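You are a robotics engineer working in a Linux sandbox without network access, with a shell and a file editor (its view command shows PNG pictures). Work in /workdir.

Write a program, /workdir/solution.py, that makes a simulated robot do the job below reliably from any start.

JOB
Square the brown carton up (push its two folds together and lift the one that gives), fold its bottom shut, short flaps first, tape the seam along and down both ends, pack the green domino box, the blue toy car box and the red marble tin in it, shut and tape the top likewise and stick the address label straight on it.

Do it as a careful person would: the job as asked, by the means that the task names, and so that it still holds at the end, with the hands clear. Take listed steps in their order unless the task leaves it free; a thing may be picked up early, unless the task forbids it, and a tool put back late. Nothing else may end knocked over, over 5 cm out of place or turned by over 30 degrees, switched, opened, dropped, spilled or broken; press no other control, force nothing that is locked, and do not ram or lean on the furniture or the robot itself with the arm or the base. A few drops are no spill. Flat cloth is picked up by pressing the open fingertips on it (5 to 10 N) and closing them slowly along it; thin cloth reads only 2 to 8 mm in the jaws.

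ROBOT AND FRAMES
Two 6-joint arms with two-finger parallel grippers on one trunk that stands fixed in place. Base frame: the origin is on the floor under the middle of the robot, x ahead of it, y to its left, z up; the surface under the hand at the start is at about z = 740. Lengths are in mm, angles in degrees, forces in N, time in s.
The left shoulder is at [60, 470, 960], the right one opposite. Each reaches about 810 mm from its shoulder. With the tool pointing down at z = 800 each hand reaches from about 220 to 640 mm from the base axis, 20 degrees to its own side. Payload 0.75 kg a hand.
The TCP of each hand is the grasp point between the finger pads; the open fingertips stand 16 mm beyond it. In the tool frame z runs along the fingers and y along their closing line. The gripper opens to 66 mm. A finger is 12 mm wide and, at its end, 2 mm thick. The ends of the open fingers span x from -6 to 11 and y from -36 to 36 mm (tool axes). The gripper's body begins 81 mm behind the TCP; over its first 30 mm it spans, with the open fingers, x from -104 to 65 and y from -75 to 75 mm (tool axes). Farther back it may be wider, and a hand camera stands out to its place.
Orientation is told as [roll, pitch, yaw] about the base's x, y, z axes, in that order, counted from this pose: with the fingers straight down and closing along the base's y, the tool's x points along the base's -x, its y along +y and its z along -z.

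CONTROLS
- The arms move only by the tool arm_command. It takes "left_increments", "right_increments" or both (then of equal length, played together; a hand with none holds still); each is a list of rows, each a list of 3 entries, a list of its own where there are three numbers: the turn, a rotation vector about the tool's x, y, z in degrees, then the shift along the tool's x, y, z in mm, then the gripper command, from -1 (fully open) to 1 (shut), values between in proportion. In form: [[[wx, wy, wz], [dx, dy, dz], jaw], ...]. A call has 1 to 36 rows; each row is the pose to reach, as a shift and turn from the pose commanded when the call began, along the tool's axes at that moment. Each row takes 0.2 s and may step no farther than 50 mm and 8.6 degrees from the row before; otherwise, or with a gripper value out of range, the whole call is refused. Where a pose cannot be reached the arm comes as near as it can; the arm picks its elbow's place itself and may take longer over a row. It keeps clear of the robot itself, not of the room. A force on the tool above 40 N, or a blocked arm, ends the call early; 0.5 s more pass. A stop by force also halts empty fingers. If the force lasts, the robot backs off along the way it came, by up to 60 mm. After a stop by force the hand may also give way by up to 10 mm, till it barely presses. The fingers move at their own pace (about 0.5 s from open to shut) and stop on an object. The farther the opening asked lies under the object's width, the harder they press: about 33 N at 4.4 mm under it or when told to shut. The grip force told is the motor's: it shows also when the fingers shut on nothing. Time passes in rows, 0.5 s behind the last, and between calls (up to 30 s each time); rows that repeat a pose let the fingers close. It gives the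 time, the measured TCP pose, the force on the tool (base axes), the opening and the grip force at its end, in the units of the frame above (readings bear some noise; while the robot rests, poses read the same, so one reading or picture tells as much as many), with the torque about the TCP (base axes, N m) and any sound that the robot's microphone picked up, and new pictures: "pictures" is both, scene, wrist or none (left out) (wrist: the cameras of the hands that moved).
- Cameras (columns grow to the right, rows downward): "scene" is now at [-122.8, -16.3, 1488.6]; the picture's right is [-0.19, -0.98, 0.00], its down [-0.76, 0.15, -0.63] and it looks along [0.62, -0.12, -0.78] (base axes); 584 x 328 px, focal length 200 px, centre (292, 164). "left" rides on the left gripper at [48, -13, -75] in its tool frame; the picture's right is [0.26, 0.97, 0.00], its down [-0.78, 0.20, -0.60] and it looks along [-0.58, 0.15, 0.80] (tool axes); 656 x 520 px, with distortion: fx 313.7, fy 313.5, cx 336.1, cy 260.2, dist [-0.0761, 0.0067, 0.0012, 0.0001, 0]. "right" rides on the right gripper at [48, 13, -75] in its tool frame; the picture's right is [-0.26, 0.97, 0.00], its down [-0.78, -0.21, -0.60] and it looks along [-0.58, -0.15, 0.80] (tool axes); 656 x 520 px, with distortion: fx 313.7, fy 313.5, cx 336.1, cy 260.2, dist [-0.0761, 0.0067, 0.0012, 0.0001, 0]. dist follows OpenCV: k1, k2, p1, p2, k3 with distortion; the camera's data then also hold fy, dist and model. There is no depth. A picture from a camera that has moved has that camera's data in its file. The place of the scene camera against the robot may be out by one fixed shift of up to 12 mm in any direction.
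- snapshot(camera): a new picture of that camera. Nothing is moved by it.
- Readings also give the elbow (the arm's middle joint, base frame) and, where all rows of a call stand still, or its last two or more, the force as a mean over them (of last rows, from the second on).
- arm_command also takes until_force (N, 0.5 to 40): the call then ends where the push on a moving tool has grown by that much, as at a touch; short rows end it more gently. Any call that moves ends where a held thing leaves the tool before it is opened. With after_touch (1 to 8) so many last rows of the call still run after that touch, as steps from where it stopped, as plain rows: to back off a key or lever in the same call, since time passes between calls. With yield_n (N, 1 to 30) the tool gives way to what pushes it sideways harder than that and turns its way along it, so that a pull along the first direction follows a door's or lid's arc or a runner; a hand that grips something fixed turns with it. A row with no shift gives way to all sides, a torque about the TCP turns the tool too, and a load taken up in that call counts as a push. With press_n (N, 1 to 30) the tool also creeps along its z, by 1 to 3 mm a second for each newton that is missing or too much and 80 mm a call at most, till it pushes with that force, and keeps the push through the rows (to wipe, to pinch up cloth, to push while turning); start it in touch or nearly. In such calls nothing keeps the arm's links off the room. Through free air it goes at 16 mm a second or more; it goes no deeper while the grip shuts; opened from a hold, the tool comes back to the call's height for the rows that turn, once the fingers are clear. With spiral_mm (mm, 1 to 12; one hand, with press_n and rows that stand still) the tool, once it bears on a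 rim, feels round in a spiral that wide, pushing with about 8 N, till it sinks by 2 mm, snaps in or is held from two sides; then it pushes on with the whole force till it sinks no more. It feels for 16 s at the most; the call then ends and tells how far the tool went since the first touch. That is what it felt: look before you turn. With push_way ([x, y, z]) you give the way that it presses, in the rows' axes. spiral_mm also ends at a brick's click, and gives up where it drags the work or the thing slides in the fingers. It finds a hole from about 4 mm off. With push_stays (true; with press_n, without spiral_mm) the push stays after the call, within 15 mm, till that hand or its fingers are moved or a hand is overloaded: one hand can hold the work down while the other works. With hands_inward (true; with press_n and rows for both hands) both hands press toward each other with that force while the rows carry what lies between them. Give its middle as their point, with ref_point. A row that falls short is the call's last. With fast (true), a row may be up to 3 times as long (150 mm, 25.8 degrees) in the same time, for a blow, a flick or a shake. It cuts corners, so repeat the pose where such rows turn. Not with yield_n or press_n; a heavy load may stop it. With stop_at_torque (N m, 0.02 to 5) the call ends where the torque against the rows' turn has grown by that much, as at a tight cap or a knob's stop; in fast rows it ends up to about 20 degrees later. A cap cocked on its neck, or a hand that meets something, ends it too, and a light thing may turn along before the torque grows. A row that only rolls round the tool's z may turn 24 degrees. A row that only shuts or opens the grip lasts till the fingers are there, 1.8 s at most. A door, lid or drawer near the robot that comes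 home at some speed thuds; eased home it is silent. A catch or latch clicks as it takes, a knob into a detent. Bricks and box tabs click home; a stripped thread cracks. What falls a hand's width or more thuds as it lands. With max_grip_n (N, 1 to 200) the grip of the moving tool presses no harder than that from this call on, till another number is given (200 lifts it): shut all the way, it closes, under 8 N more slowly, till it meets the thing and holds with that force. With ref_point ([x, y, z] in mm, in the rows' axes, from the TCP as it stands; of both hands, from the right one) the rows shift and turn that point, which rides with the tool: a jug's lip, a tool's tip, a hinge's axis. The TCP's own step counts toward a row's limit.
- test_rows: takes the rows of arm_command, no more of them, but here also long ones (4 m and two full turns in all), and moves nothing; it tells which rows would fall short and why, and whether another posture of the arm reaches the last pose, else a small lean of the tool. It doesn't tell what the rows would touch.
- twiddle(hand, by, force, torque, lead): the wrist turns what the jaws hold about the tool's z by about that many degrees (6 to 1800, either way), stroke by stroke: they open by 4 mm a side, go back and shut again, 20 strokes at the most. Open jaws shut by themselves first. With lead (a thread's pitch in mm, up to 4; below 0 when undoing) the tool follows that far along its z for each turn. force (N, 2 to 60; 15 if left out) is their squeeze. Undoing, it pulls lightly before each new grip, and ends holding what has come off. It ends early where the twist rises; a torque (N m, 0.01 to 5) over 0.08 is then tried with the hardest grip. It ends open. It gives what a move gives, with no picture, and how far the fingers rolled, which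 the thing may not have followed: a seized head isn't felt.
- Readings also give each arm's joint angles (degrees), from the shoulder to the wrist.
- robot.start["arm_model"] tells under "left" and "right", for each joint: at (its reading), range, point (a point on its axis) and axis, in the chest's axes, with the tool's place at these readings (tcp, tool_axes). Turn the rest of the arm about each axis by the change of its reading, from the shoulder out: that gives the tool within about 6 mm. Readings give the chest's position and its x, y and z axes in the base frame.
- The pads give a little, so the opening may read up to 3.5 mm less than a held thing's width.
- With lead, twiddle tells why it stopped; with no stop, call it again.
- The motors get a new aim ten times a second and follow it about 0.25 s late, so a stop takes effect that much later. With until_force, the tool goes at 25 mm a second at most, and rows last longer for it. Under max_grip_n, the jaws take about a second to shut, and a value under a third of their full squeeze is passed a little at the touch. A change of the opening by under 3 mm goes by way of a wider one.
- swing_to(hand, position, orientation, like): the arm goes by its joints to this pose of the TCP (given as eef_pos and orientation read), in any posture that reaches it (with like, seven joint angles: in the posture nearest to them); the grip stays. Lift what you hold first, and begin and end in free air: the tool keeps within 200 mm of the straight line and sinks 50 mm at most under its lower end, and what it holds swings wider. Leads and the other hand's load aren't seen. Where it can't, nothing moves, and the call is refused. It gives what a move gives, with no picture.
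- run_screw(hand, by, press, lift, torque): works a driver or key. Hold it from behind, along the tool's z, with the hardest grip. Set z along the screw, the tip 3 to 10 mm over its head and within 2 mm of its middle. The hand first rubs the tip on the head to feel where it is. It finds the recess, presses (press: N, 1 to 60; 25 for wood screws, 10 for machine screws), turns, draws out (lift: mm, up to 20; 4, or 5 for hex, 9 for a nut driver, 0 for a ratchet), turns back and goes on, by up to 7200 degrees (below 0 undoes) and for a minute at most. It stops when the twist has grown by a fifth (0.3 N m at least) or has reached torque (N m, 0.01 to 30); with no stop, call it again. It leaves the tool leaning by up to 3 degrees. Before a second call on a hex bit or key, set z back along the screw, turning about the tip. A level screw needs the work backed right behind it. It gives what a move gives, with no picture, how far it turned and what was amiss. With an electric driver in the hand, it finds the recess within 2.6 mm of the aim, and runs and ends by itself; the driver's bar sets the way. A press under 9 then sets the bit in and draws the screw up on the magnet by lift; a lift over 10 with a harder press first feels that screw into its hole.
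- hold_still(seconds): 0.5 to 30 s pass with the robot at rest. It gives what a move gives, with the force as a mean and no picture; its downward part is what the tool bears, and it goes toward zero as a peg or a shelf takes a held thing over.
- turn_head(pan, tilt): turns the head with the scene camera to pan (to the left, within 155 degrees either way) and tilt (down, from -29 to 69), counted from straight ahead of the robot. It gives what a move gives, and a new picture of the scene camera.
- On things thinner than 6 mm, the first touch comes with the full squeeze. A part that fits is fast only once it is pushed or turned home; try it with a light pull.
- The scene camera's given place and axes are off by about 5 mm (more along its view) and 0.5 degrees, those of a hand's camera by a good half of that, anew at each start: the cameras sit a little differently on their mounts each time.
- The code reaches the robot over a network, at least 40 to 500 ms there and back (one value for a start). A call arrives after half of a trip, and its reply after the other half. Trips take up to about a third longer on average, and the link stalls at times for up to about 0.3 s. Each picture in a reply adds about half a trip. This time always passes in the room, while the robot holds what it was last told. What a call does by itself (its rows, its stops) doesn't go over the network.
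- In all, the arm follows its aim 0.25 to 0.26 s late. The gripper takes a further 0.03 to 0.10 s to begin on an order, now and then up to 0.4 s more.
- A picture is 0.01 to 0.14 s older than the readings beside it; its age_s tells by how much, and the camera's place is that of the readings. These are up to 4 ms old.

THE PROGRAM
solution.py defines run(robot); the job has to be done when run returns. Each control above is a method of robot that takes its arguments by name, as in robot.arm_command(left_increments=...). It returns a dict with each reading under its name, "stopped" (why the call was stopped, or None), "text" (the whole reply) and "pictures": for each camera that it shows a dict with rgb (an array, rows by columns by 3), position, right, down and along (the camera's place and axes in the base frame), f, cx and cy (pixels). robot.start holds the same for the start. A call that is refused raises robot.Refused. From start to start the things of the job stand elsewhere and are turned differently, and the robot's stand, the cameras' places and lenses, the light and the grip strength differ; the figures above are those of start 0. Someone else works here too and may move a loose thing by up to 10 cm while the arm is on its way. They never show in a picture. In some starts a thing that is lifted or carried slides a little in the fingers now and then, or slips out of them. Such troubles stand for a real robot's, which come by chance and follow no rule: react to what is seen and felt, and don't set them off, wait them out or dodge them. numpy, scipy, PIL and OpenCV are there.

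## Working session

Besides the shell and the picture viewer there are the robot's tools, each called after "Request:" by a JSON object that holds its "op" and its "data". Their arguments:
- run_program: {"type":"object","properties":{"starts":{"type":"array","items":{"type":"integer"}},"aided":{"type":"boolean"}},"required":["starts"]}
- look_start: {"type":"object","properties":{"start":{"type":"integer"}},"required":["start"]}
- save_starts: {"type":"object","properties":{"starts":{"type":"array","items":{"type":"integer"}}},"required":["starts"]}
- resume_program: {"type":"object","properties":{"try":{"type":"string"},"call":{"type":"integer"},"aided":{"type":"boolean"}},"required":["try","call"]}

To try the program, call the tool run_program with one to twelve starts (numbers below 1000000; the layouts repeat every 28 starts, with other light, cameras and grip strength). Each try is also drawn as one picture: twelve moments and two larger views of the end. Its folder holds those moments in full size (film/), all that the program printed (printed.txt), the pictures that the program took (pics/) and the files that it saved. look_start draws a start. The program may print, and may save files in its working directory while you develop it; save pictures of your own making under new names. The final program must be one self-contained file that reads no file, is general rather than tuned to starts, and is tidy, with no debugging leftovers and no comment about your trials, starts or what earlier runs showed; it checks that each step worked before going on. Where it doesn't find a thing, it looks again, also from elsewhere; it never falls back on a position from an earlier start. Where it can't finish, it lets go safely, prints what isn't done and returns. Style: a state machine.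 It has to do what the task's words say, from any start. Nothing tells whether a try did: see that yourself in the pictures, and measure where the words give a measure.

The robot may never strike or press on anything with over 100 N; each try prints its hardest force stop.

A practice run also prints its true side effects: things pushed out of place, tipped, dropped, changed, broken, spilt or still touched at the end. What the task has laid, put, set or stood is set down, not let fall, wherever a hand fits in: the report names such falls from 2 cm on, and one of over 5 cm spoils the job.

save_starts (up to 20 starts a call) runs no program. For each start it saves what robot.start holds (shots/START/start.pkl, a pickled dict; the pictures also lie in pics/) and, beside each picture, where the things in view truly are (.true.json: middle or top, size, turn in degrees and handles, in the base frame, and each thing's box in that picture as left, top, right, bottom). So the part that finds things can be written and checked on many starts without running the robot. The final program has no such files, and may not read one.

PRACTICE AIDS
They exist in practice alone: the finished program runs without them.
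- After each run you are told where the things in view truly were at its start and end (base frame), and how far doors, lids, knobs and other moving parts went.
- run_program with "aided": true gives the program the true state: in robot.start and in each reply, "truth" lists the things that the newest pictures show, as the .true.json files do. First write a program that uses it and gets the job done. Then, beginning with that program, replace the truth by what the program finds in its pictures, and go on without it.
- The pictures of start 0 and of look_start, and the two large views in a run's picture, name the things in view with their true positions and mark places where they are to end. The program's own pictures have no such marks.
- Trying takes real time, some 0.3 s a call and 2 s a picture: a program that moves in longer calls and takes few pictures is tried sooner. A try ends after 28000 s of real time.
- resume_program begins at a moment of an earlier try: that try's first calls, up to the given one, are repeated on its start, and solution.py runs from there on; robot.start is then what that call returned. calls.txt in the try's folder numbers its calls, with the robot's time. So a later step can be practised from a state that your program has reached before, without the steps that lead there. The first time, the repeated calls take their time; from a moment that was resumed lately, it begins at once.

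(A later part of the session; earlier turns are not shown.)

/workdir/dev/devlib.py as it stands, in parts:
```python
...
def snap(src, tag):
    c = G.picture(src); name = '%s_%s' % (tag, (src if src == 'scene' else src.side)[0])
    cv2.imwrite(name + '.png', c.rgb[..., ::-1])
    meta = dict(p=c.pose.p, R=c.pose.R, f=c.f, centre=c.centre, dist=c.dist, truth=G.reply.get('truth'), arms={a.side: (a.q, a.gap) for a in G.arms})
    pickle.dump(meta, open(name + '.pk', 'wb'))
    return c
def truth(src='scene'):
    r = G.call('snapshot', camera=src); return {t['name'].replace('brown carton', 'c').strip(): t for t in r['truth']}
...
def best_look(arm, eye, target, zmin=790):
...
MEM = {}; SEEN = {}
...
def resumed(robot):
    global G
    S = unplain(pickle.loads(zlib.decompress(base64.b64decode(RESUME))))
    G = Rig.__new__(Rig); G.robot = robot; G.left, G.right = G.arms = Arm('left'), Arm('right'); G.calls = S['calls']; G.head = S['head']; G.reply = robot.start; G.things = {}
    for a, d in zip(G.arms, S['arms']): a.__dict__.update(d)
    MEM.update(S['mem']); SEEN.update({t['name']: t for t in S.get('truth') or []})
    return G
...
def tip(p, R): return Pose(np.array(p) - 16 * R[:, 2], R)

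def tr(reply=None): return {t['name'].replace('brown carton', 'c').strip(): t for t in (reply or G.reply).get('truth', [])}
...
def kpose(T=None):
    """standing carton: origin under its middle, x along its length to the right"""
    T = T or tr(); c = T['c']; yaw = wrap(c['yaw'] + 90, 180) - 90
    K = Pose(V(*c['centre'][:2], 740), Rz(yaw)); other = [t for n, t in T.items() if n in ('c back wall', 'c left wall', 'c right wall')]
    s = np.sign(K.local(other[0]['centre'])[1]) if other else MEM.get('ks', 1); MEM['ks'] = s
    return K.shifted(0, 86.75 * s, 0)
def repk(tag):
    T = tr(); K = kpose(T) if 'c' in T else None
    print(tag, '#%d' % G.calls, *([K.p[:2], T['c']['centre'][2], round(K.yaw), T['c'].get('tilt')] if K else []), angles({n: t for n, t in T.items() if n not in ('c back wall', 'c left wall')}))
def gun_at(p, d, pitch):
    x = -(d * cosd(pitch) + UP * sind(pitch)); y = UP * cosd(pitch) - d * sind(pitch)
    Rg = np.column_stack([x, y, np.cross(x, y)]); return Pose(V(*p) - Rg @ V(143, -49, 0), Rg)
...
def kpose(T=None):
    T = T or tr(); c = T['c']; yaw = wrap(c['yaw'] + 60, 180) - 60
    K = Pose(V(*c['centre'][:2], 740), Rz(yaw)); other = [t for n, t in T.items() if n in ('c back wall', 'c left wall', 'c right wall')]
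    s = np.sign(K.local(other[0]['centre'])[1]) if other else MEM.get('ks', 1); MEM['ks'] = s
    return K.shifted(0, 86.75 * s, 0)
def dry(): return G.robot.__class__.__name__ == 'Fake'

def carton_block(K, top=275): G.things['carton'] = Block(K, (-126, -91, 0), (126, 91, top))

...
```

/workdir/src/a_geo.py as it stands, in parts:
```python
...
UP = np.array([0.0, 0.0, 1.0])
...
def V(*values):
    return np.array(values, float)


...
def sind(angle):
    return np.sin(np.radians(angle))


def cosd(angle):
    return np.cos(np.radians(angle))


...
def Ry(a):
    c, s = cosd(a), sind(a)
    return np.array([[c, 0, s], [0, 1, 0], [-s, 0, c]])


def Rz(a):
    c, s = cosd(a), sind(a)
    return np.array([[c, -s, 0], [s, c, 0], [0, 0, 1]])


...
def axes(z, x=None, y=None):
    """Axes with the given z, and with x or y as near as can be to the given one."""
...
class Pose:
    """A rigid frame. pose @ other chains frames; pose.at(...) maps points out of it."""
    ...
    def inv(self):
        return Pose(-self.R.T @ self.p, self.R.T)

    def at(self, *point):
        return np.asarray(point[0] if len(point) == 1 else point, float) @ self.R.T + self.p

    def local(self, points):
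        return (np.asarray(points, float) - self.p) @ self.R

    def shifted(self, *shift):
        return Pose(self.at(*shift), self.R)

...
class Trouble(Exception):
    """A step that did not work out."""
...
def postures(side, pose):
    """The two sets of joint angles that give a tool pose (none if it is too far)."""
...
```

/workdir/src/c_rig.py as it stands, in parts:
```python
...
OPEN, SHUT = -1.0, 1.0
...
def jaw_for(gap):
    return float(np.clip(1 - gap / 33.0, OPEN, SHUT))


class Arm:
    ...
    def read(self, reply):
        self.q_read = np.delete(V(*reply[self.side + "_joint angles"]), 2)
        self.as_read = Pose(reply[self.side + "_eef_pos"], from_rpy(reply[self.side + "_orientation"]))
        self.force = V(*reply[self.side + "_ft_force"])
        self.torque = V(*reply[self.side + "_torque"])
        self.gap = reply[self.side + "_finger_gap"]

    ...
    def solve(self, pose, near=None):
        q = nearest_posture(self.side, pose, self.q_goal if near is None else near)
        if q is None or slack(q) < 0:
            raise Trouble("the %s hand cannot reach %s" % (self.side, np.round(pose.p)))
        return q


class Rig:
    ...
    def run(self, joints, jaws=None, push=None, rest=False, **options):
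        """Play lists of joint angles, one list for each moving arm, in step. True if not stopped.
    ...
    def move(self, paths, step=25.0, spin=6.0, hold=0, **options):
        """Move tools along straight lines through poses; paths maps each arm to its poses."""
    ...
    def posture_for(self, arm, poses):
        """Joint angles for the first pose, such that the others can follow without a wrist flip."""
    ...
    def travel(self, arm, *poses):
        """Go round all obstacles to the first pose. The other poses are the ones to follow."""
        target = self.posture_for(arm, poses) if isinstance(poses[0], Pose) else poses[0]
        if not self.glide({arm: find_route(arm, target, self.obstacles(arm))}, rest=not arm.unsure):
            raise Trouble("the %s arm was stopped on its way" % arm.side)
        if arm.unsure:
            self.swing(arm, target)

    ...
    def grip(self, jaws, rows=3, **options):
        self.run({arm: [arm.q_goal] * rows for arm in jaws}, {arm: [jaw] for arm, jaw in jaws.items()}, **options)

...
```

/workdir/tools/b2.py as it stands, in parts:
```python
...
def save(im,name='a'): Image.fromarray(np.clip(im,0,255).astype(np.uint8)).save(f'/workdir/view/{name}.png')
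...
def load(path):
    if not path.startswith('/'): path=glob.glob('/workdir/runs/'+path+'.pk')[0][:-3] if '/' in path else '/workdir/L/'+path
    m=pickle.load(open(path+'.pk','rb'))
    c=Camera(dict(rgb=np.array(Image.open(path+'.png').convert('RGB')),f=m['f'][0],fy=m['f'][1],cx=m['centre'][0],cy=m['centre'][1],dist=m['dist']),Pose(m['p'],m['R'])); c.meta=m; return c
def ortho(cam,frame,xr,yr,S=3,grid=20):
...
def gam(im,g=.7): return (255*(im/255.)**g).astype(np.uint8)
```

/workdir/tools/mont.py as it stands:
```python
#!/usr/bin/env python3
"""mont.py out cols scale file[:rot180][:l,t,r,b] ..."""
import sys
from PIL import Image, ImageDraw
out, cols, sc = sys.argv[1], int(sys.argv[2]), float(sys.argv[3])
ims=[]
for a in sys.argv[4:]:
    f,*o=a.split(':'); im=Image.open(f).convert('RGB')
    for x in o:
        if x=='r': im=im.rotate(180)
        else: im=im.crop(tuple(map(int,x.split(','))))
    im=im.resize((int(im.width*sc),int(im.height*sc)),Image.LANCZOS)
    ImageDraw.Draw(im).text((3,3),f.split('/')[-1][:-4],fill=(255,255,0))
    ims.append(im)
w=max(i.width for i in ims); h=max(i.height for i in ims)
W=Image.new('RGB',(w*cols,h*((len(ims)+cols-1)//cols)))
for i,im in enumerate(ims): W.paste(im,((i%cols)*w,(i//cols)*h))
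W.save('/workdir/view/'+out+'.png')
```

Request:
{"op": "resume_program", "data": {"try": "042_start7", "call": 150, "aided": true}}

```text
start 7: the program ran to its end; ended at 428 s after 47 calls; force stops 0; side effects: carton left is still touched; carton front bottom is still touched; picture: runs/047_start7/film.png
truly, at the start (base frame, mm): brown carton middle [426.0, -65.0, 742.0], turned -90.0 degrees; green domino box middle [370.0, 183.0, 758.0], turned 28.0 degrees; brown carton inside top [381.0, -65.0, 828.0], turned -90.0 degrees; blue toy car box middle [471.0, 357.0, 760.0], turned -71.0 degrees; red marble tin middle [294.0, -446.0, 766.0], turned -81.0 degrees; address label middle [579.0, 170.0, 815.0], turned -119.0 degrees; brown carton front bottom flap middle [332.0, -65.0, 742.0], turned to 0.0 degrees (shut 90.0, open 0.0); brown carton left bottom flap middle [336.0, -29.0, 749.0], turned to 0.0 degrees (shut 90.0, open 0.0); brown carton back bottom flap middle [332.0, -234.0, 752.0], turned to 0.0 degrees (shut 90.0, open 0.0); brown carton left wall middle [426.0, -30.0, 749.0], turned to 2.0 degrees (shut 90.0, open 0.0); brown carton back wall middle [425.0, -235.0, 752.0], turned to 178.0 degrees (shut 90.0, open 0.0); brown carton front top flap middle [520.0, -65.0, 742.0], turned to 0.0 degrees (shut 90.0, open 0.0); brown carton left top flap middle [516.0, -30.0, 749.0], turned to 0.0 degrees (shut 90.0, open 0.0); brown carton back top flap middle [519.0, -235.0, 752.0], turned to 0.0 degrees (shut 90.0, open 0.0); label feeder middle [607.0, 154.0, 777.0], turned -119.0 degrees; red tape gun middle [521.0, -446.0, 769.0], turned -10.0 degrees
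truly, at the end (base frame, mm): brown carton middle [293.0, -71.0, 877.0], turned -13.0 degrees; green domino box middle [370.0, 183.0, 758.0], turned 28.0 degrees; brown carton inside top [313.0, 13.0, 921.0], turned -13.0 degrees; blue toy car box middle [471.0, 357.0, 760.0], turned -71.0 degrees; red marble tin middle [294.0, -446.0, 766.0], turned -81.0 degrees; address label middle [579.0, 170.0, 815.0], turned -119.0 degrees; brown carton left bottom flap middle [239.0, 29.0, 923.0], turned to 89.7 degrees (shut 90.0, open 0.0); brown carton left wall middle [198.0, 40.0, 876.0], turned to 87.7 degrees (shut 90.0, open 0.0); brown carton front bottom flap middle [303.0, -29.0, 931.0], turned to 84.4 degrees (shut 90.0, open 0.0); brown carton back bottom flap middle [331.0, 62.0, 953.0], turned to 53.4 degrees (shut 90.0, open 0.0); brown carton left top flap middle [198.0, 40.0, 786.0], turned to -0.0 degrees (shut 90.0, open 0.0); brown carton right bottom flap middle [393.0, -4.0, 923.0], turned to 90.9 degrees (shut 90.0, open 0.0); brown carton back wall middle [339.0, 96.0, 876.0], turned to 92.3 degrees (shut 90.0, open 0.0); brown carton front top flap middle [294.0, -71.0, 783.0], turned to 0.7 degrees (shut 90.0, open 0.0); brown carton right wall middle [435.0, -15.0, 877.0], turned to 87.7 degrees (shut 90.0, open 0.0); brown carton back top flap middle [339.0, 94.0, 783.0], turned to 2.9 degrees (shut 90.0, open 0.0)
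truly, parts that move: brown carton front bottom flap turns from 90 (shut) to 0 (open) degrees: 0 at the start, 0 to 90.3 on the way, 84.4 at the end; brown carton left bottom flap turns from 90 (shut) to 0 (open) degrees: 0 at the start, 0 to 90.8 on the way, 89.7 at the end; brown carton back bottom flap turns from 90 (shut) to 0 (open) degrees: 0 at the start, 0 to 90.4 on the way, 53.4 at the end; brown carton left wall turns from 90 (shut) to 0 (open) degrees: 2 at the start, 2 to 92.2 on the way, 87.7 at the end; brown carton back wall turns from 90 (shut) to 0 (open) degrees: 178 at the start, 87.8 to 178 on the way, 92.3 at the end; brown carton front top flap turns from 90 (shut) to 0 (open) degrees: 0 at the start, -1.5 to 3 on the way, 0.7 at the end; brown carton left top flap turns from 90 (shut) to 0 (open) degrees: 0 at the start, 0 to 0 on the way, -0 at the end; brown carton back top flap turns from 90 (shut) to 0 (open) degrees: 0 at the start, 0 to 2.9 on the way, 2.9 at the end
```

```bash
cd /workdir && tools/last 170
```

```text
20:01:32
/workdir/runs/047_start7
ready #152 K [158.6  -4.6 117.6] F [-8.  -6.6 -3.7] 22.0 [ 2.2 -1.  -1.4] [-91.1 -20.3  -0.3]
touch #153 K [134.2  -2.2 117.8] F [ 9.2  7.5 -6. ] 22.0 [ 2.  -1.4 -1.6] [-90.5 -20.6  -1.1]
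press #154 K [133.2  -1.5 115.6] F [13.3  6.4 -5.4] 22.0 [ 1.9 -1.2 -2.4] [-91.2 -20.8  -1.5]
up #155 K [132.6  -3.1 138. ] F [ 3.9  0.3 -8.1] 22.1 [ 2.3 -1.3 -1.9] [-91.5 -20.7  -1.2]
  #156 heard: rip
up #156 K [132.7  -0.8 177.3] F [ 4.9  0.6 -7.9] 22.1 [ 2.6 -0.7 -2.1] [-90.6 -20.2  -1.6]
  #157 heard: rip
edge 45 #157 K [132.2  -7.  175.7] F [11.5  7.7 -4.2] 22.1 [ 2.5 -1.1 -2.4] [-90.2 -21.   -2.3]
edge 90 #158 K [131.8 -10.1 174.5] F [10.   6.5 -2.3] 22.1 [ 2.7 -0.7 -2.1] [-90.4 -20.5  -2.5]
top #159 K [107.7 -12.7 176.8] F [12.   6.5 -3.2] 23.7 [ 0.6  3.2 -4.2] [-89.4 -28.1  -0.9]
  #160 stopped in row 14 (right hand): the arm was blocked; the commanded pose is now the measured one
top #160 K [ 91.7 -19.1 187.7] F [ 2.4 -2.2 -4.1] 24.1 [ 0.4  4.9 -4.8] [-89.3 -28.6  -1.1]
side #165 [327.4 -40.9] 876.0 -30 90 bb=55 fb=53 ft=1 lb=89 rb=91 rw=90
top #166 K [ 25.3  -7.  206.1] F [ 25.4  -6.3 -10. ] 23.7 [  6.1   4.  -10.9] [-81.7 -26.6   7.4]
  #167 stopped in row 5 (right hand): the arm was blocked; the commanded pose is now the measured one
top #167 K [ 30.   -7.  201.5] F [ 2.   3.7 -2.5] 23.2 [  7.3   1.5 -11.3] [-82.5 -24.8   9. ]
  #169 stopped in row 10 (right hand): the arm was blocked; the commanded pose is now the measured one
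edge 45 #169 K [ 20.6 -12.5 207.6] F [ 2.8  4.  -1.9] 22.8 [ 11.4   1.2 -15.7] [-77.2 -23.9  10.6]
  #171 heard: snap
edge 90 #171 K [-123.5    1.6  199.8] F [ 6.1 -5.1 -1.1] 21.9 [ 12.3   1.1 -13. ] [-79.6 -20.3   0.5]
down #172 K [-122.6    3.7  186. ] F [ 1.4 -1.7  4.5] 23.4 [ 10.3   2.6 -13.5] [-79.5 -24.6   0.1]
down #173 K [-110.1    8.   171.4] F [-2.5  2.1  8.1] 24.8 [  8.3   7.3 -12.9] [-79.7 -27.7  -0.6]
down #174 K [-107.5   10.5  153.4] F [-1.7  2.5  8.7] 27.4 [  4.9  11.2 -12.6] [-79.5 -31.3  -3.3]
pitch 35 #176 K [-109.6   12.1  160.7] F [-5.6  5.4  8.9] 27.5 [  5.9  11.7 -12.1] [-78.  -31.6  -2.5]
  #177 stopped in row 4 (right hand): the arm was blocked; the commanded pose is now the measured one
pitch 45 #177 K [-103.8   14.9  170.8] F [ 1.1 -0.6  0.5] 26.6 [  7.3  10.4 -10.6] [-78.7 -31.   -2.5]
  #178 stopped in row 6 (right hand): the arm was blocked; the commanded pose is now the measured one
pitch 52 #178 K [-94.   15.9 172.6] F [ 1.9 -2.9  0.2] 26.8 [ 6.4 11.4 -9.5] [-78.6 -30.1  -2.6]
  #179 stopped in row 6 (right hand): the arm was blocked; the commanded pose is now the measured one
pitch 60 #179 K [-93.4  20.7 179.2] F [ 2.4 -1.9  1.6] 26.8 [ 6.9 10.8 -8.9] [-78.6 -30.7  -2.7]
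away #180 K [-159.3   14.4  161.5] F [ 6.4 -4.1  9.9] 27.5 [ 6.7 13.7 -9.4] [-76.5 -31.4  -3.3]
away #181 K [-159.3   14.4  161.5] F [ 6.4 -4.1  9.9] 27.5 [ 7.2 12.9 -9.4] [-76.9 -31.8  -4.2]
free #184 [317.8 -11.5] 876.0 -18 90 bb=62 fb=43 lb=90 rb=91 rw=92
{'name': 'red tape gun', 'centre': [536.0, -450.0, 769.0], 'size': [307.0, 125.0, 58.0], 'yaw': -11.0, 'tilt': 0, 'foot_top_z': [740.0, 798.0], 'handles': [[441.0, -449.0
```

View /workdir/runs/047_start7/film.png

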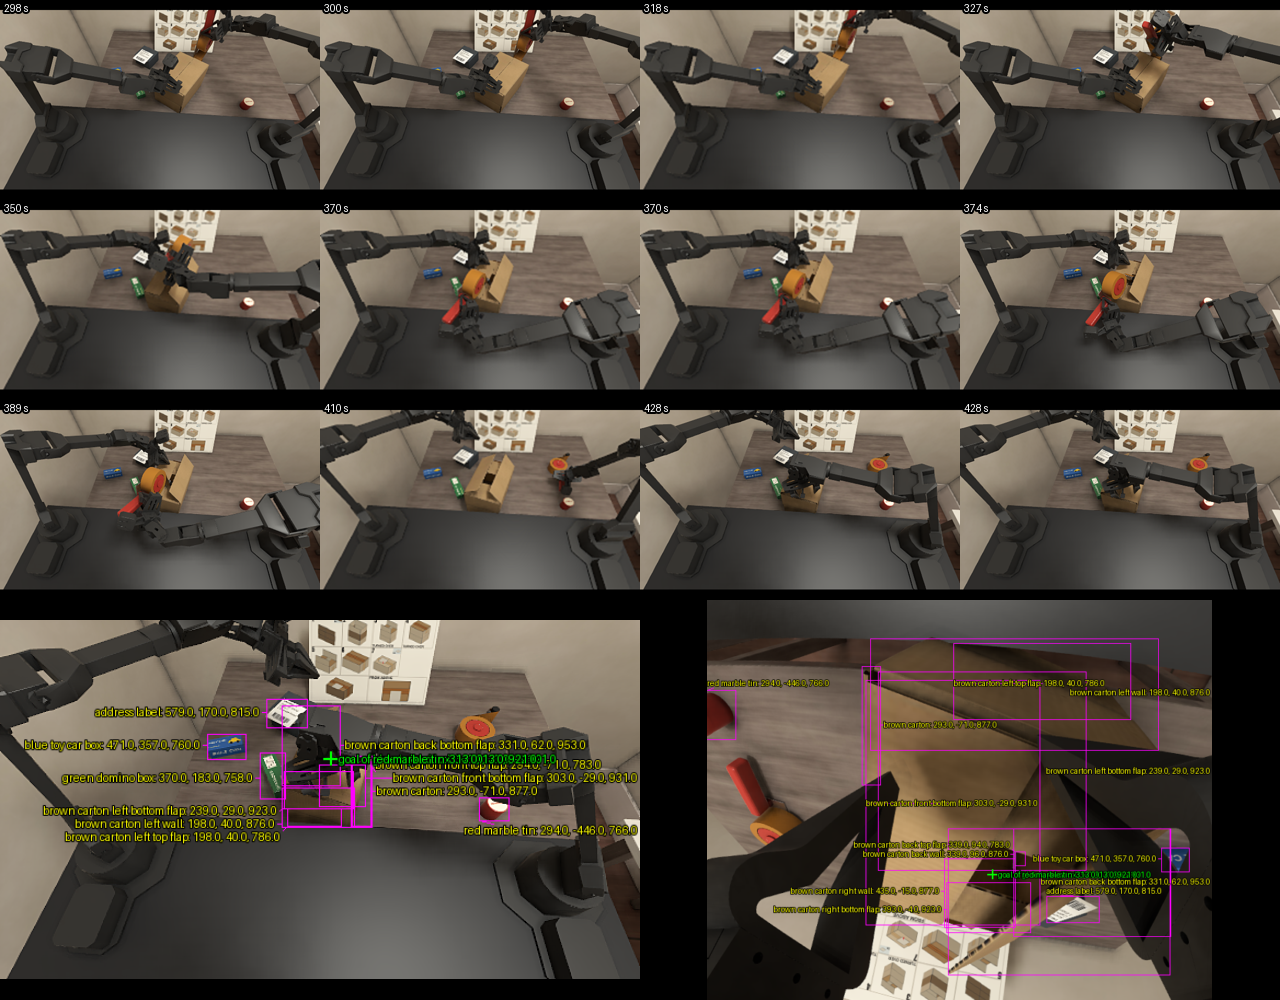

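```bash
cd /workdir && python3 tools/mont.py a 2 1 L/far_r.png L/near_r.png
```

```text
(no output)
```

View /workdir/view/a.png

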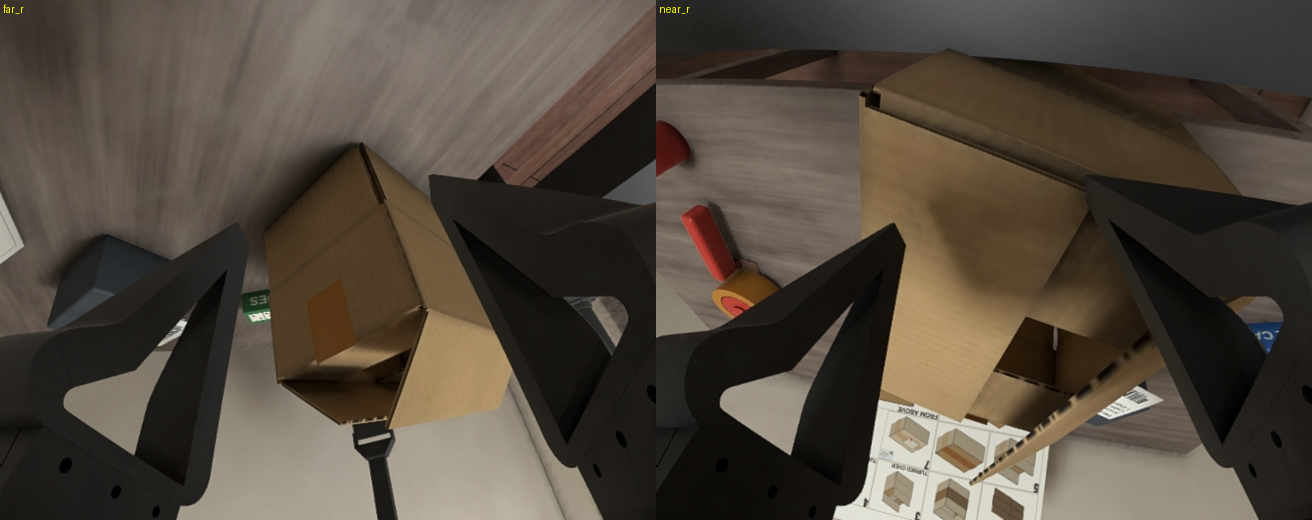

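```bash
cd /workdir && cat > dev/e28.py <<'E'
def main(robot):
    g = resumed(robot); L, R = g.arms; H = 187 + 1.75; E = 123.75; r = 11.5
    truth(); K = kpose(); u, w = K.R[:, 0], K.R[:, 1]; MEM['K'] = K
    tool = lambda uu, z, a: gun_at(K.at(uu, 0, z), -u, a) @ MEM['gun'].inv()
    def roller(): return K.local((R.pose @ MEM['gun']).at(143, -49, 0))
    def st(tag):
        t = tr().get('red tape gun'); Gp = R.pose @ MEM['gun']
        print(tag, '#%d' % g.calls, 'K', roller(), 'F', R.force @ K.R, R.gap, *([Gp.local(t['centre']), Gp.local(t['handles'][0])] if t else []))
    def go(tag, uu, z, a, fu, fz, **k):
        ok = g.move({R: tool(uu, z, a)}, push={R: fu * u + fz * UP}, **{**dict(step=6, spin=4), **k}); st(tag)
        if not ok: raise Trouble(tag)
    F = 7; D = 7
    go('ready', E + 35, H - 58, 135, 0, 0, step=25, spin=6)
    go('touch', E + r, H - 58, 135, 0, 0)
    go('press', E + r, H - 58, 135, -F, 0, hold=2); uf = roller()[0]
    go('up', uf, H - 45, 135, -F, D)
    go('up', uf, H - 5, 135, -F, D)
    z = H + r + 2
    for k in range(4):
        go('over', uf - 3, z, 135, -F + 2, D)
        if dry() or roller()[2] > H + r - 4: break
        z += 5
    go('edge', E - 14, H + r + 1, 120, -D, -F + 3)
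    go('top', 80, H + r, 100, -D, -F); zt = roller()[2]
    go('top', 15, zt, 95, -D, -F); truth()
    g.run({L: [L.q_goal] * 2}, push={L: 0 * UP}); g.move({L: L.goal + 25 * UP}, jaws={L: [SHUT]})
    d = K.R @ V(-cosd(50), sind(50), 0)
    side = lambda z: tip(K.at(-30, 66, H + z), axes(-d * sind(45) - UP * cosd(45), x=d))
    g.move({L: [side(25), side(2)]}); g.run({L: [L.q_goal] * 3}, push={L: -22 * UP}); repk('side')
    go('top', -50, zt, 85, -D, -F)
    go('top', -E + 10, zt, 60, -D, -F)
    x = -E - r - 2
    for k in range(4):
        go('over', x, zt - 3, 40, -D, -F + 2)
        if dry() or roller()[0] < -E - r + 4: break
        x -= 5
    go('edge', -E - r - 1, H - 14, 22, F - 3, -D)
    go('down', -E - r, H - 30, 20, F, -D); un = roller()[0]
    go('down', un, H - 70, 20, F, -D); snap('scene', 'down')
    for a in (35, 45, 52, 60): go('pitch %d' % a, un, H - 70, a, 5, -3, spin=3)
    go('away', -E - 50, H - 70, 40, 0, 0); snap('scene', 'away'); st('away')
    g.move({R: tool(-E - 70, H + 60, 40)})
    g.run({L: [L.q_goal] * 2}, push={L: 0 * UP}); g.move({L: L.goal + 60 * UP + 60 * w}); repk('free')
    carton_block(K, 195)
    GUN = Pose((521, -446, 769), Rz(-10)); P = GUN @ MEM['gun'].inv()
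    g.travel(R, P + V(0, 0, 90), P); g.move({R: P + 10 * UP}); g.move({R: P}, step=4); g.grip({R: jaw_for(44)}); R.load = np.zeros((0, 3)); g.move({R: P + V(-20, 0, 90)}); g.grip({R: OPEN})
    g.travel(R, best_look(R, K.at(E + 130, -60, H + 110), K.at(E, 0, H - 10))); snap(R, 'far'); print(tr().get('red tape gun'))
    g.travel(R, best_look(R, K.at(-E - 110, -50, H + 130), K.at(-E, 0, H - 10), 850)); snap(R, 'near'); snap('scene', 'end')
E
tools/mk e28.py 042 150 && tools/dry
```

```text
042_start7
built 20:02:21
   !! right call 183 [  5.  26. 125. -94.   7. -72.]
   !! right call 184 [  5.  26. 125. -99.   8. -68.]
   !! right call 185 [   5.   28.  125. -107.    8.  -60.]
   !! right call 186 [  5.  23. 127. -83.   8. -84.]
dry {'right': {'slack': 10, 'q5': 7}, 'left': {'slack': 49, 'q5': 16}} calls 193
```

Request:
{"op": "resume_program", "data": {"try": "042_start7", "call": 150, "aided": true}}

```text
start 7: the program ran to its end; ended at 401 s after 43 calls; force stops 0; side effects: none; picture: runs/048_start7/film.png
truly, at the start (base frame, mm): brown carton middle [426.0, -65.0, 742.0], turned -90.0 degrees; green domino box middle [370.0, 183.0, 758.0], turned 28.0 degrees; brown carton inside top [381.0, -65.0, 828.0], turned -90.0 degrees; blue toy car box middle [471.0, 357.0, 760.0], turned -71.0 degrees; red marble tin middle [294.0, -446.0, 766.0], turned -81.0 degrees; address label middle [579.0, 170.0, 815.0], turned -119.0 degrees; brown carton front bottom flap middle [332.0, -65.0, 742.0], turned to 0.0 degrees (shut 90.0, open 0.0); brown carton left bottom flap middle [336.0, -29.0, 749.0], turned to 0.0 degrees (shut 90.0, open 0.0); brown carton back bottom flap middle [332.0, -234.0, 752.0], turned to 0.0 degrees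 (shut 90.0, open 0.0); brown carton left wall middle [426.0, -30.0, 749.0], turned to 2.0 degrees (shut 90.0, open 0.0); brown carton back wall middle [425.0, -235.0, 752.0], turned to 178.0 degrees (shut 90.0, open 0.0); brown carton front top flap middle [520.0, -65.0, 742.0], turned to 0.0 degrees (shut 90.0, open 0.0); brown carton left top flap middle [516.0, -30.0, 749.0], turned to 0.0 degrees (shut 90.0, open 0.0); brown carton back top flap middle [519.0, -235.0, 752.0], turned to 0.0 degrees (shut 90.0, open 0.0); label feeder middle [607.0, 154.0, 777.0], turned -119.0 degrees; red tape gun middle [521.0, -446.0, 769.0], turned -10.0 degrees
truly, at the end (base frame, mm): brown carton middle [321.0, -138.0, 876.0], turned -33.0 degrees; green domino box middle [370.0, 183.0, 758.0], turned 28.0 degrees; brown carton inside top [368.0, -65.0, 921.0], turned -33.0 degrees; blue toy car box middle [471.0, 357.0, 760.0], turned -71.0 degrees; red marble tin middle [294.0, -446.0, 766.0], turned -81.0 degrees; address label middle [579.0, 170.0, 815.0], turned -119.0 degrees; brown carton left bottom flap middle [301.0, -20.0, 923.0], turned to 90.9 degrees (shut 90.0, open 0.0); brown carton left wall middle [264.0, 2.0, 876.0], turned to 91.5 degrees (shut 90.0, open 0.0); brown carton back bottom flap middle [388.0, -26.0, 927.0], turned to 90.3 degrees (shut 90.0, open 0.0); brown carton back wall middle [411.0, 10.0, 876.0], turned to 88.5 degrees (shut 90.0, open 0.0); brown carton front bottom flap middle [345.0, -102.0, 927.0], turned to 90.2 degrees (shut 90.0, open 0.0); brown carton right bottom flap middle [432.0, -107.0, 922.0], turned to 91.1 degrees (shut 90.0, open 0.0); brown carton left top flap middle [264.0, 2.0, 787.0], turned to 0.7 degrees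 (shut 90.0, open 0.0); brown carton right wall middle [469.0, -130.0, 876.0], turned to 91.5 degrees (shut 90.0, open 0.0); brown carton front top flap middle [321.0, -138.0, 783.0], turned to 0.5 degrees (shut 90.0, open 0.0); label feeder middle [607.0, 154.0, 777.0], turned -119.0 degrees
truly, parts that move: brown carton front bottom flap turns from 90 (shut) to 0 (open) degrees: 0 at the start, 0 to 90.3 on the way, 90.2 at the end; brown carton left bottom flap turns from 90 (shut) to 0 (open) degrees: 0 at the start, 0 to 91 on the way, 90.9 at the end; brown carton back bottom flap turns from 90 (shut) to 0 (open) degrees: 0 at the start, 0 to 90.3 on the way, 90.3 at the end; brown carton left wall turns from 90 (shut) to 0 (open) degrees: 2 at the start, 2 to 91.5 on the way, 91.5 at the end; brown carton back wall turns from 90 (shut) to 0 (open) degrees: 178 at the start, 88.5 to 178 on the way, 88.5 at the end; brown carton front top flap turns from 90 (shut) to 0 (open) degrees: 0 at the start, 0 to 1.4 on the way, 0.5 at the end; brown carton left top flap turns from 90 (shut) to 0 (open) degrees: 0 at the start, 0 to 0.7 on the way, 0.7 at the end; brown carton back top flap turns from 90 (shut) to 0 (open) degrees: 0 at the start, 0 to 0 on the way, 0 at the end
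```

```bash
cd /workdir && tools/last 170; python3 tools/mont.py a 2 1 L/far_r.png L/near_r.png L/away_s.png:150,60,450,260 L/end_s.png
```

```text
20:04:40
/workdir/runs/048_start7
ready #152 K [159.6  -4.1 121.5] F [-8.4 -6.8 -3.4] 22.0 [ 3.3 -1.1 -0.9] [-90.4 -20.2  -1.5]
touch #153 K [135.9  -2.8 121.4] F [ 9.3  5.7 -6.6] 22.0 [ 2.9 -0.7 -1.9] [-90.7 -19.9  -1. ]
press #154 K [134.2  -1.9 119.6] F [ 8.3  2.8 -6.7] 22.0 [ 2.7 -0.8 -2.5] [-90.8 -20.6  -2. ]
  #155 heard: rip
up #155 K [133.5   1.7 144. ] F [ 3.4  0.7 -7.9] 22.0 [ 2.5 -0.5 -1.7] [-90.3 -19.7  -1.5]
  #156 heard: rip
up #156 K [133.2   2.3 182. ] F [ 3.6  1.  -7.9] 22.0 [ 2.9 -0.1 -1.7] [-90.1 -20.2  -1.2]
  #157 heard: rip
over #157 K [122.8   2.7 206.8] F [ 0.4  0.4 -7.8] 22.0 [ 3.2 -1.2 -1.8] [-90.4 -20.1  -1.9]
  #158 heard: rip
edge #158 K [ 94.2   0.7 201.4] F [8.3 6.  1.9] 22.0 [ 3.  -1.8 -2. ] [-90.3 -20.5  -1.9]
  #159 heard: rip
top #159 K [ 64.    0.5 201.8] F [4.6 5.6 7.2] 22.0 [ 3.  -1.5 -2.2] [-90.2 -19.7  -1.6]
  #160 heard: rip, rip
top #160 K [  0.3  -1.  202.9] F [3.5 5.5 5.2] 22.0 [ 3.8 -2.1 -3. ] [-88.9 -19.2  -2.3]
side #165 [366.2 -67.2] 876.0 -33 90 bb=90 fb=90 ft=1 lb=91 rb=91 rw=92
  #166 heard: rip, rip, rip
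top #166 K [-61.5  -1.4 202.6] F [0.8 5.5 5.8] 22.0 [ 3.6 -1.8 -3.9] [-89.9 -19.3  -3.2]
  #167 heard: rip, rip
top #167 K [-116.3   -0.6  201.8] F [ 4.1 -4.7  2.9] 22.1 [ 2.9 -0.5 -3.8] [-89.8 -19.5  -5.6]
over #168 K [-152.1   -6.2  180.9] F [ 6.3 -5.5 -4.8] 22.0 [ 3.8 -0.7 -4.8] [-89.1 -19.8  -6. ]
  #169 heard: rip
edge #169 K [-140.6   -6.3  150.5] F [ 0.9 -6.  -1.8] 22.0 [ 2.8 -0.7 -4.6] [-90.4 -18.7  -6.5]
down #170 K [-137.3   -6.1  134.6] F [-5.7  0.8  0. ] 22.2 [ 3.3 -2.  -4.4] [-90.5 -17.   -6. ]
down #171 K [-136.3   -7.7   95.4] F [-7.3 -0.1 -1.3] 22.2 [ 3.  -1.5 -4. ] [-90.7 -16.   -6.3]
pitch 35 #173 K [-134.7   -5.3  102.8] F [-7.6  5.9 -6.6] 22.2 [ 4.1 -2.8 -4.3] [-89.5 -16.7  -5.7]
pitch 45 #174 K [-142.2   -4.9  106.5] F [-9.8  5.7 -5.4] 22.2 [ 3.6 -2.8 -4.4] [-90.  -16.5  -5.8]
pitch 52 #175 K [-150.    -3.7  111.2] F [-13.3   4.6  -2.8] 22.2 [ 3.7 -2.4 -4.4] [-90.1 -16.5  -5.1]
pitch 60 #176 K [-156.9   -1.8  118.5] F [-15.    4.7   2.5] 22.2 [ 4.1 -2.6 -4.3] [-90.4 -16.6  -4.9]
away #177 K [-175.2   -3.1  110.7] F [ 6.6 -6.3 -4. ] 22.2 [ 4.3 -2.9 -4.7] [-90.2 -16.7  -5. ]
away #178 K [-175.2   -3.1  110.7] F [ 6.6 -6.3 -4. ] 22.2 [ 4.3 -2.9 -4.7] [-90.2 -16.7  -5. ]
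  #179 heard: snap
free #181 [368.2 -65.2] 876.0 -33 90 bb=90 fb=90 ft=0 lb=91 lt=1 rb=91 rw=92
None
```

View /workdir/view/a.png

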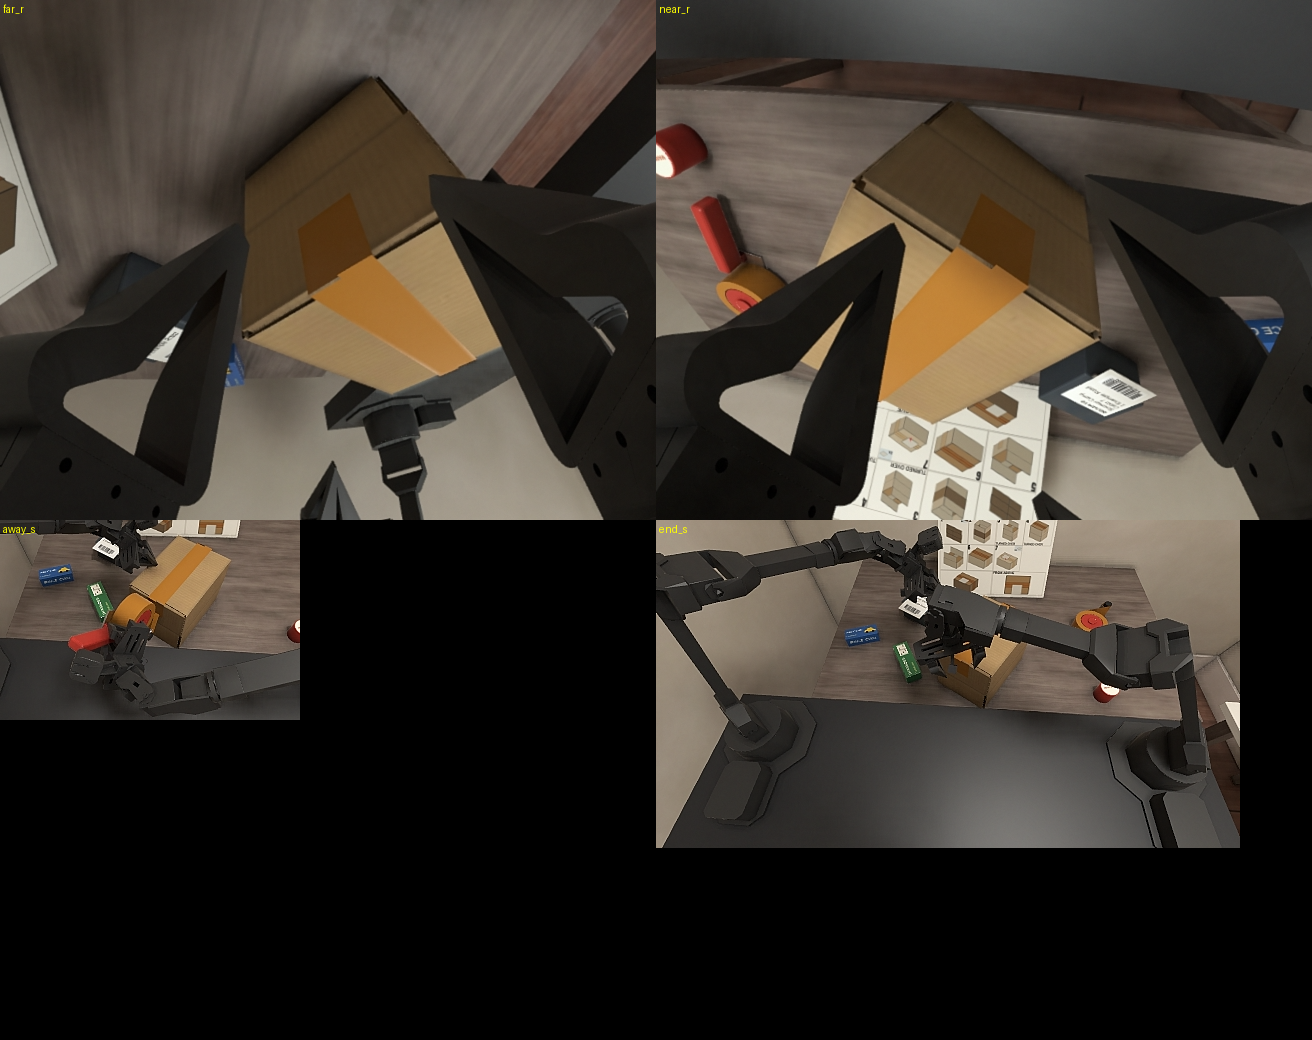

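```bash
cd /workdir && cat > /tmp/o.py <<'E'
exec(open('/workdir/tools/b2.py').read())
K = Pose((368.2,-65.2,740), Rz(-33))
ims=[]
for n,s in (('far_r',1),('near_r',-1)):
    c=load(n)
    F=K@Pose((s*123.75,0,188.75), axes(V(s,0,0), y=UP))
    ims.append(gam(ortho(c,F,(-100,100),(-120,20),S=3,grid=20),.7))
tops=[]
for n,s in (('far_r',1),('near_r',-1)):
    c=load(n)
    tops.append(gam(ortho(c,K.shifted(0,0,188.75),(-150,150),(-100,100),S=2,grid=20),.9))
save(np.vstack([np.hstack(ims),np.hstack(tops)]))
E
python3 /tmp/o.py
```

```text
(no output)
```

View /workdir/view/a.png

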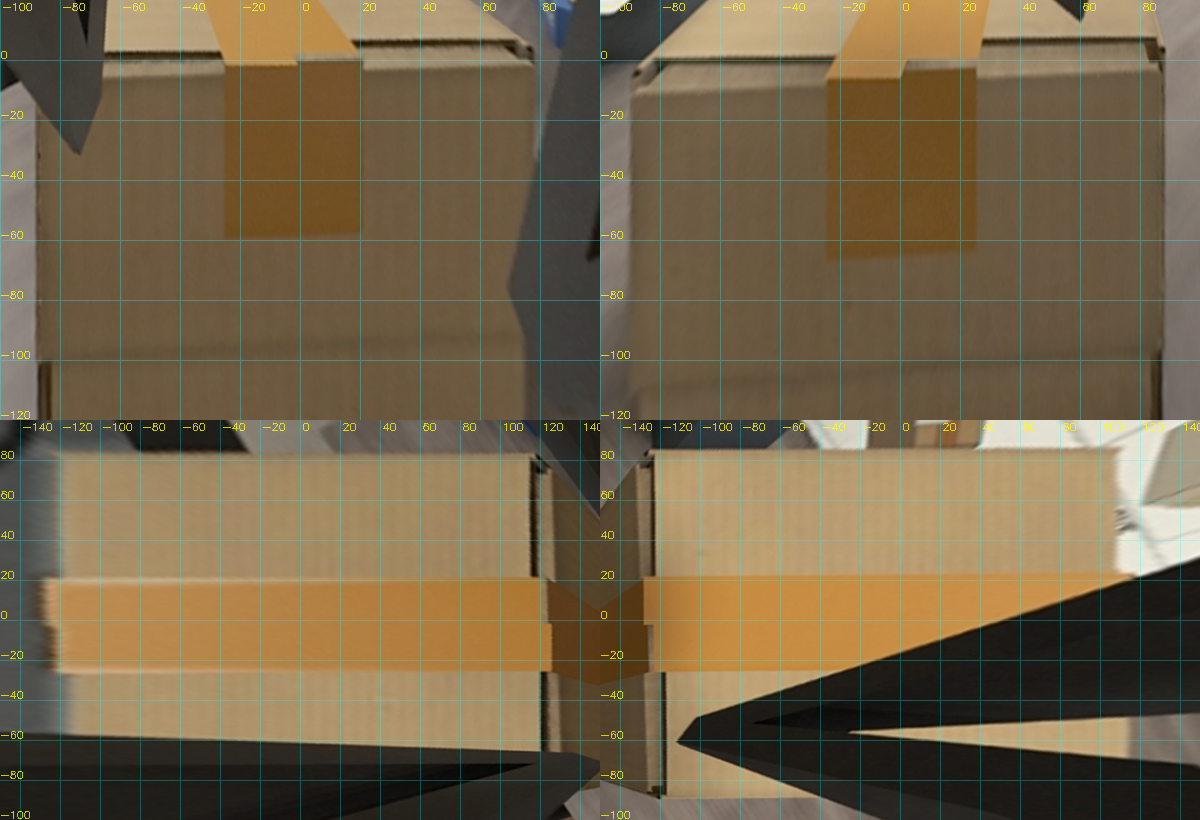

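```bash
cd /workdir && cat > dev/e29.py <<'E'
def main(robot):
    g = resumed(robot); L, R = g.arms; H = 187 + 1.75; E = 123.75; r = 11.5
    K = MEM['K']; u, w = K.R[:, 0], K.R[:, 1]
    tool = lambda uu, z, a: gun_at(K.at(uu, 0, z), -u, a) @ MEM['gun'].inv()
    def roller(): return K.local((R.pose @ MEM['gun']).at(143, -49, 0))
    def st(tag): print(tag, '#%d' % g.calls, 'K', roller(), 'F', R.force @ K.R, R.gap)
    def go(tag, uu, z, a, fu, fz, **k):
        ok = g.move({R: tool(uu, z, a)}, push={R: fu * u + fz * UP}, **{**dict(step=6, spin=4), **k}); st(tag)
        if not ok: raise Trouble(tag)
    un = -E - r
    go('down', un, H - 58, 20, 6, 2)
    for a in (32, 40, 46, 52, 58, 64): go('pitch %d' % a, un, H - 58, a, 6, 3, spin=3)
    snap('scene', 'tilt')
    for d in (10, 20, 30, 45, 60, 75, 90, 105, 120): go('away %d' % d, un - d, H - 58 + 0.3 * d, 50, 0, 3)
    snap('scene', 'away')
E
tools/mk e29.py 048 170 && tools/dry
```

```text
048_start7
built 20:05:24

dry {'right': {'slack': 31, 'q5': 40}} calls 188
```

Request:
{"op": "resume_program", "data": {"try": "048_start7", "call": 170, "aided": true}}

```text
start 7: the program ran to its end; ended at 376 s after 18 calls; force stops 0; side effects: carton back bottom is still touched; pc gun is still touched; picture: runs/049_start7/film.png
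truly, at the start (base frame, mm): brown carton middle [426.0, -65.0, 742.0], turned -90.0 degrees; green domino box middle [370.0, 183.0, 758.0], turned 28.0 degrees; brown carton inside top [381.0, -65.0, 828.0], turned -90.0 degrees; blue toy car box middle [471.0, 357.0, 760.0], turned -71.0 degrees; red marble tin middle [294.0, -446.0, 766.0], turned -81.0 degrees; address label middle [579.0, 170.0, 815.0], turned -119.0 degrees; brown carton front bottom flap middle [332.0, -65.0, 742.0], turned to 0.0 degrees (shut 90.0, open 0.0); brown carton left bottom flap middle [336.0, -29.0, 749.0], turned to 0.0 degrees (shut 90.0, open 0.0); brown carton back bottom flap middle [332.0, -234.0, 752.0], turned to 0.0 degrees (shut 90.0, open 0.0); brown carton left wall middle [426.0, -30.0, 749.0], turned to 2.0 degrees (shut 90.0, open 0.0); brown carton back wall middle [425.0, -235.0, 752.0], turned to 178.0 degrees (shut 90.0, open 0.0); brown carton front top flap middle [520.0, -65.0, 742.0], turned to 0.0 degrees (shut 90.0, open 0.0); brown carton left top flap middle [516.0, -30.0, 749.0], turned to 0.0 degrees (shut 90.0, open 0.0); brown carton back top flap middle [519.0, -235.0, 752.0], turned to 0.0 degrees (shut 90.0, open 0.0); label feeder middle [607.0, 154.0, 777.0], turned -119.0 degrees; red tape gun middle [521.0, -446.0, 769.0], turned -10.0 degrees
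truly, at the end (base frame, mm): brown carton middle [319.0, -141.0, 876.0], turned -33.0 degrees; green domino box middle [370.0, 183.0, 758.0], turned 28.0 degrees; brown carton inside top [367.0, -68.0, 921.0], turned -33.0 degrees; blue toy car box middle [471.0, 357.0, 760.0], turned -71.0 degrees; red marble tin middle [294.0, -446.0, 766.0], turned -81.0 degrees; address label middle [579.0, 170.0, 815.0], turned -119.0 degrees; brown carton back bottom flap middle [386.0, -29.0, 927.0], turned to 90.3 degrees (shut 90.0, open 0.0); red tape gun middle [111.0, 105.0, 1039.0], turned -34.0 degrees; brown carton back wall middle [410.0, 8.0, 876.0], turned to 88.5 degrees (shut 90.0, open 0.0); brown carton left bottom flap middle [299.0, -23.0, 922.0], turned to 91.1 degrees (shut 90.0, open 0.0); brown carton front bottom flap middle [343.0, -105.0, 927.0], turned to 90.2 degrees (shut 90.0, open 0.0); brown carton left wall middle [262.0, 0.0, 876.0], turned to 91.5 degrees (shut 90.0, open 0.0); brown carton right bottom flap middle [430.0, -110.0, 922.0], turned to 91.1 degrees (shut 90.0, open 0.0); brown carton right wall middle [467.0, -133.0, 876.0], turned to 91.5 degrees (shut 90.0, open 0.0); brown carton left top flap middle [262.0, 0.0, 786.0], turned to 0.0 degrees (shut 90.0, open 0.0); brown carton front top flap middle [320.0, -140.0, 783.0], turned to 1.6 degrees (shut 90.0, open 0.0)
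truly, parts that move: brown carton front bottom flap turns from 90 (shut) to 0 (open) degrees: 0 at the start, 0 to 90.3 on the way, 90.2 at the end; brown carton left bottom flap turns from 90 (shut) to 0 (open) degrees: 0 at the start, 0 to 91.1 on the way, 91.1 at the end; brown carton back bottom flap turns from 90 (shut) to 0 (open) degrees: 0 at the start, 0 to 90.3 on the way, 90.3 at the end; brown carton left wall turns from 90 (shut) to 0 (open) degrees: 2 at the start, 2 to 91.5 on the way, 91.5 at the end; brown carton back wall turns from 90 (shut) to 0 (open) degrees: 178 at the start, 88.5 to 178 on the way, 88.5 at the end; brown carton front top flap turns from 90 (shut) to 0 (open) degrees: 0 at the start, 0 to 1.9 on the way, 1.6 at the end; brown carton left top flap turns from 90 (shut) to 0 (open) degrees: 0 at the start, 0 to 0 on the way, 0 at the end; brown carton back top flap turns from 90 (shut) to 0 (open) degrees: 0 at the start, 0 to 0 on the way, 0 at the end
```

```bash
cd /workdir && tools/last 170
```

```text
20:07:20
/workdir/runs/049_start7
down #171 K [-136.2   -2.6  120.8] F [-5.8  1.  -1.5] 22.3
pitch 32 #172 K [-135.2   -0.7  122.4] F [-8.6  4.8 -6.7] 22.3
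pitch 40 #173 K [-135.    -1.3  123.7] F [-8.   7.2 -6.2] 22.3
  #174 heard: snap
pitch 46 #174 K [-134.6   -0.6  127.6] F [-7.9  6.2 -3.7] 22.3
pitch 52 #175 K [-140.4    1.3  130.7] F [-9.8  5.9 -3.4] 22.3
pitch 58 #176 K [-144.2    1.9  133.3] F [-9.8  5.  -0.8] 22.3
pitch 64 #177 K [-148.     2.6  137.1] F [-11.5   5.5   0.7] 22.3
away 10 #179 K [-147.1   -0.2  130.7] F [ 4.6 -4.7 -4.7] 22.3
away 20 #180 K [-158.3   -0.1  133.1] F [ 5.6 -6.  -5.2] 22.3
away 30 #181 K [-167.8   -0.2  135.6] F [ 5.  -5.2 -4.3] 22.3
away 45 #182 K [-182.1   -1.6  140.1] F [ 5.1 -5.8 -4.4] 22.3
away 60 #183 K [-197.3   -1.1  145.6] F [ 5.6 -6.8 -4.7] 22.3
away 75 #184 K [-212.3   -0.8  149.5] F [ 6.5 -5.9 -5.4] 22.3
away 90 #185 K [-227.4   -0.6  153.4] F [ 5.8 -6.4 -5.3] 22.3
away 105 #186 K [-242.1   -1.   157.3] F [ 7.4 -6.4 -6. ] 22.3
away 120 #187 K [-257.1   -1.   162.7] F [ 7.5 -6.  -5.4] 22.3
```

```bash
cd /workdir && cat > dev/e30.py <<'E'
def main(robot):
    g = resumed(robot); L, R = g.arms
    g.move({R: R.goal + 60 * UP}); 
    K = Pose((368.2, -65.2, 740), Rz(-33)); carton_block(K, 195)
    B = K.shifted(0, 0, 137)
    def hand(s, B, out, tilt, roll=0):
        Rt = B.R @ axes(V(0, -s * cosd(tilt), -sind(tilt)), x=UP)
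        C = B.R @ Ry(roll) @ B.R.T if False else np.eye(3)
        return tip(B.at(0, s * (88.5 + out + 6 * sind(abs(tilt))), 0), Rt)
    two = lambda B, out, tilt: {L: hand(1, B, out, tilt), R: hand(-1, B, out, tilt)}
    K2 = Pose((380, -70, 740), Rz(-35)); mid = Pose(K2.p + 200 * UP, K2.R)
    for sense in (1, -1):
        path = [two(B, 30, 20), two(B, 0, 20), two(mid, 0, 0)] + [two(Pose(mid.p, mid.R @ Ry(sense * a)), 0, 0) for a in range(30, 181, 30)] + [two(Pose(K2.p + 52 * UP, K2.R @ Ry(180)), 0, -30)]
        for a in g.arms:
            try:
                q = g.posture_for(a, [p[a] for p in path]); qs = [q]
                for p in path[1:]: qs.append(a.solve(p[a], qs[-1]))
                print('D', sense, a.side, [x.round().astype(int).tolist() for x in (qs[0], qs[2], qs[-2], qs[-1])])
            except Trouble as e: print('D', sense, e, [x.round() for x in postures(a.side, path[0][a]) + postures(a.side, path[2][a]) + postures(a.side, path[-1][a])])
E
tools/mk e30.py 048 193 && tools/dry
```

```text
048_start7
built 20:10:58
D 1 left [[29, 55, 60, -110, -85, -116], [30, 62, 49, -92, -94, -111], [30, 62, 49, -92, -94, 69], [33, 67, 48, -118, -80, 68]]
D 1 the right hand cannot reach [ 294. -179.  882.] [array([ 45.,  11., 155., 167.,  57.,   3.]), array([  45.,   11.,  155.,  -13.,  -57., -177.]), array([ 46.,  16., 151., 171.,  77.,   2.]), array(
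D -1 left [[29, 55, 60, 70, 85, 64], [30, 62, 49, 88, 94, 69], [30, 62, 49, 88, 94, -111], [33, 67, 48, 62, 80, -112]]
D -1 the right hand cannot reach [ 294. -179.  882.] [array([ 45.,  11., 155., 167.,  57.,   3.]), array([  45.,   11.,  155.,  -13.,  -57., -177.]), array([ 46.,  16., 151., 171.,  77.,   2.]), array
dry {'right': {'slack': 8, 'q5': 117}} calls 194
```

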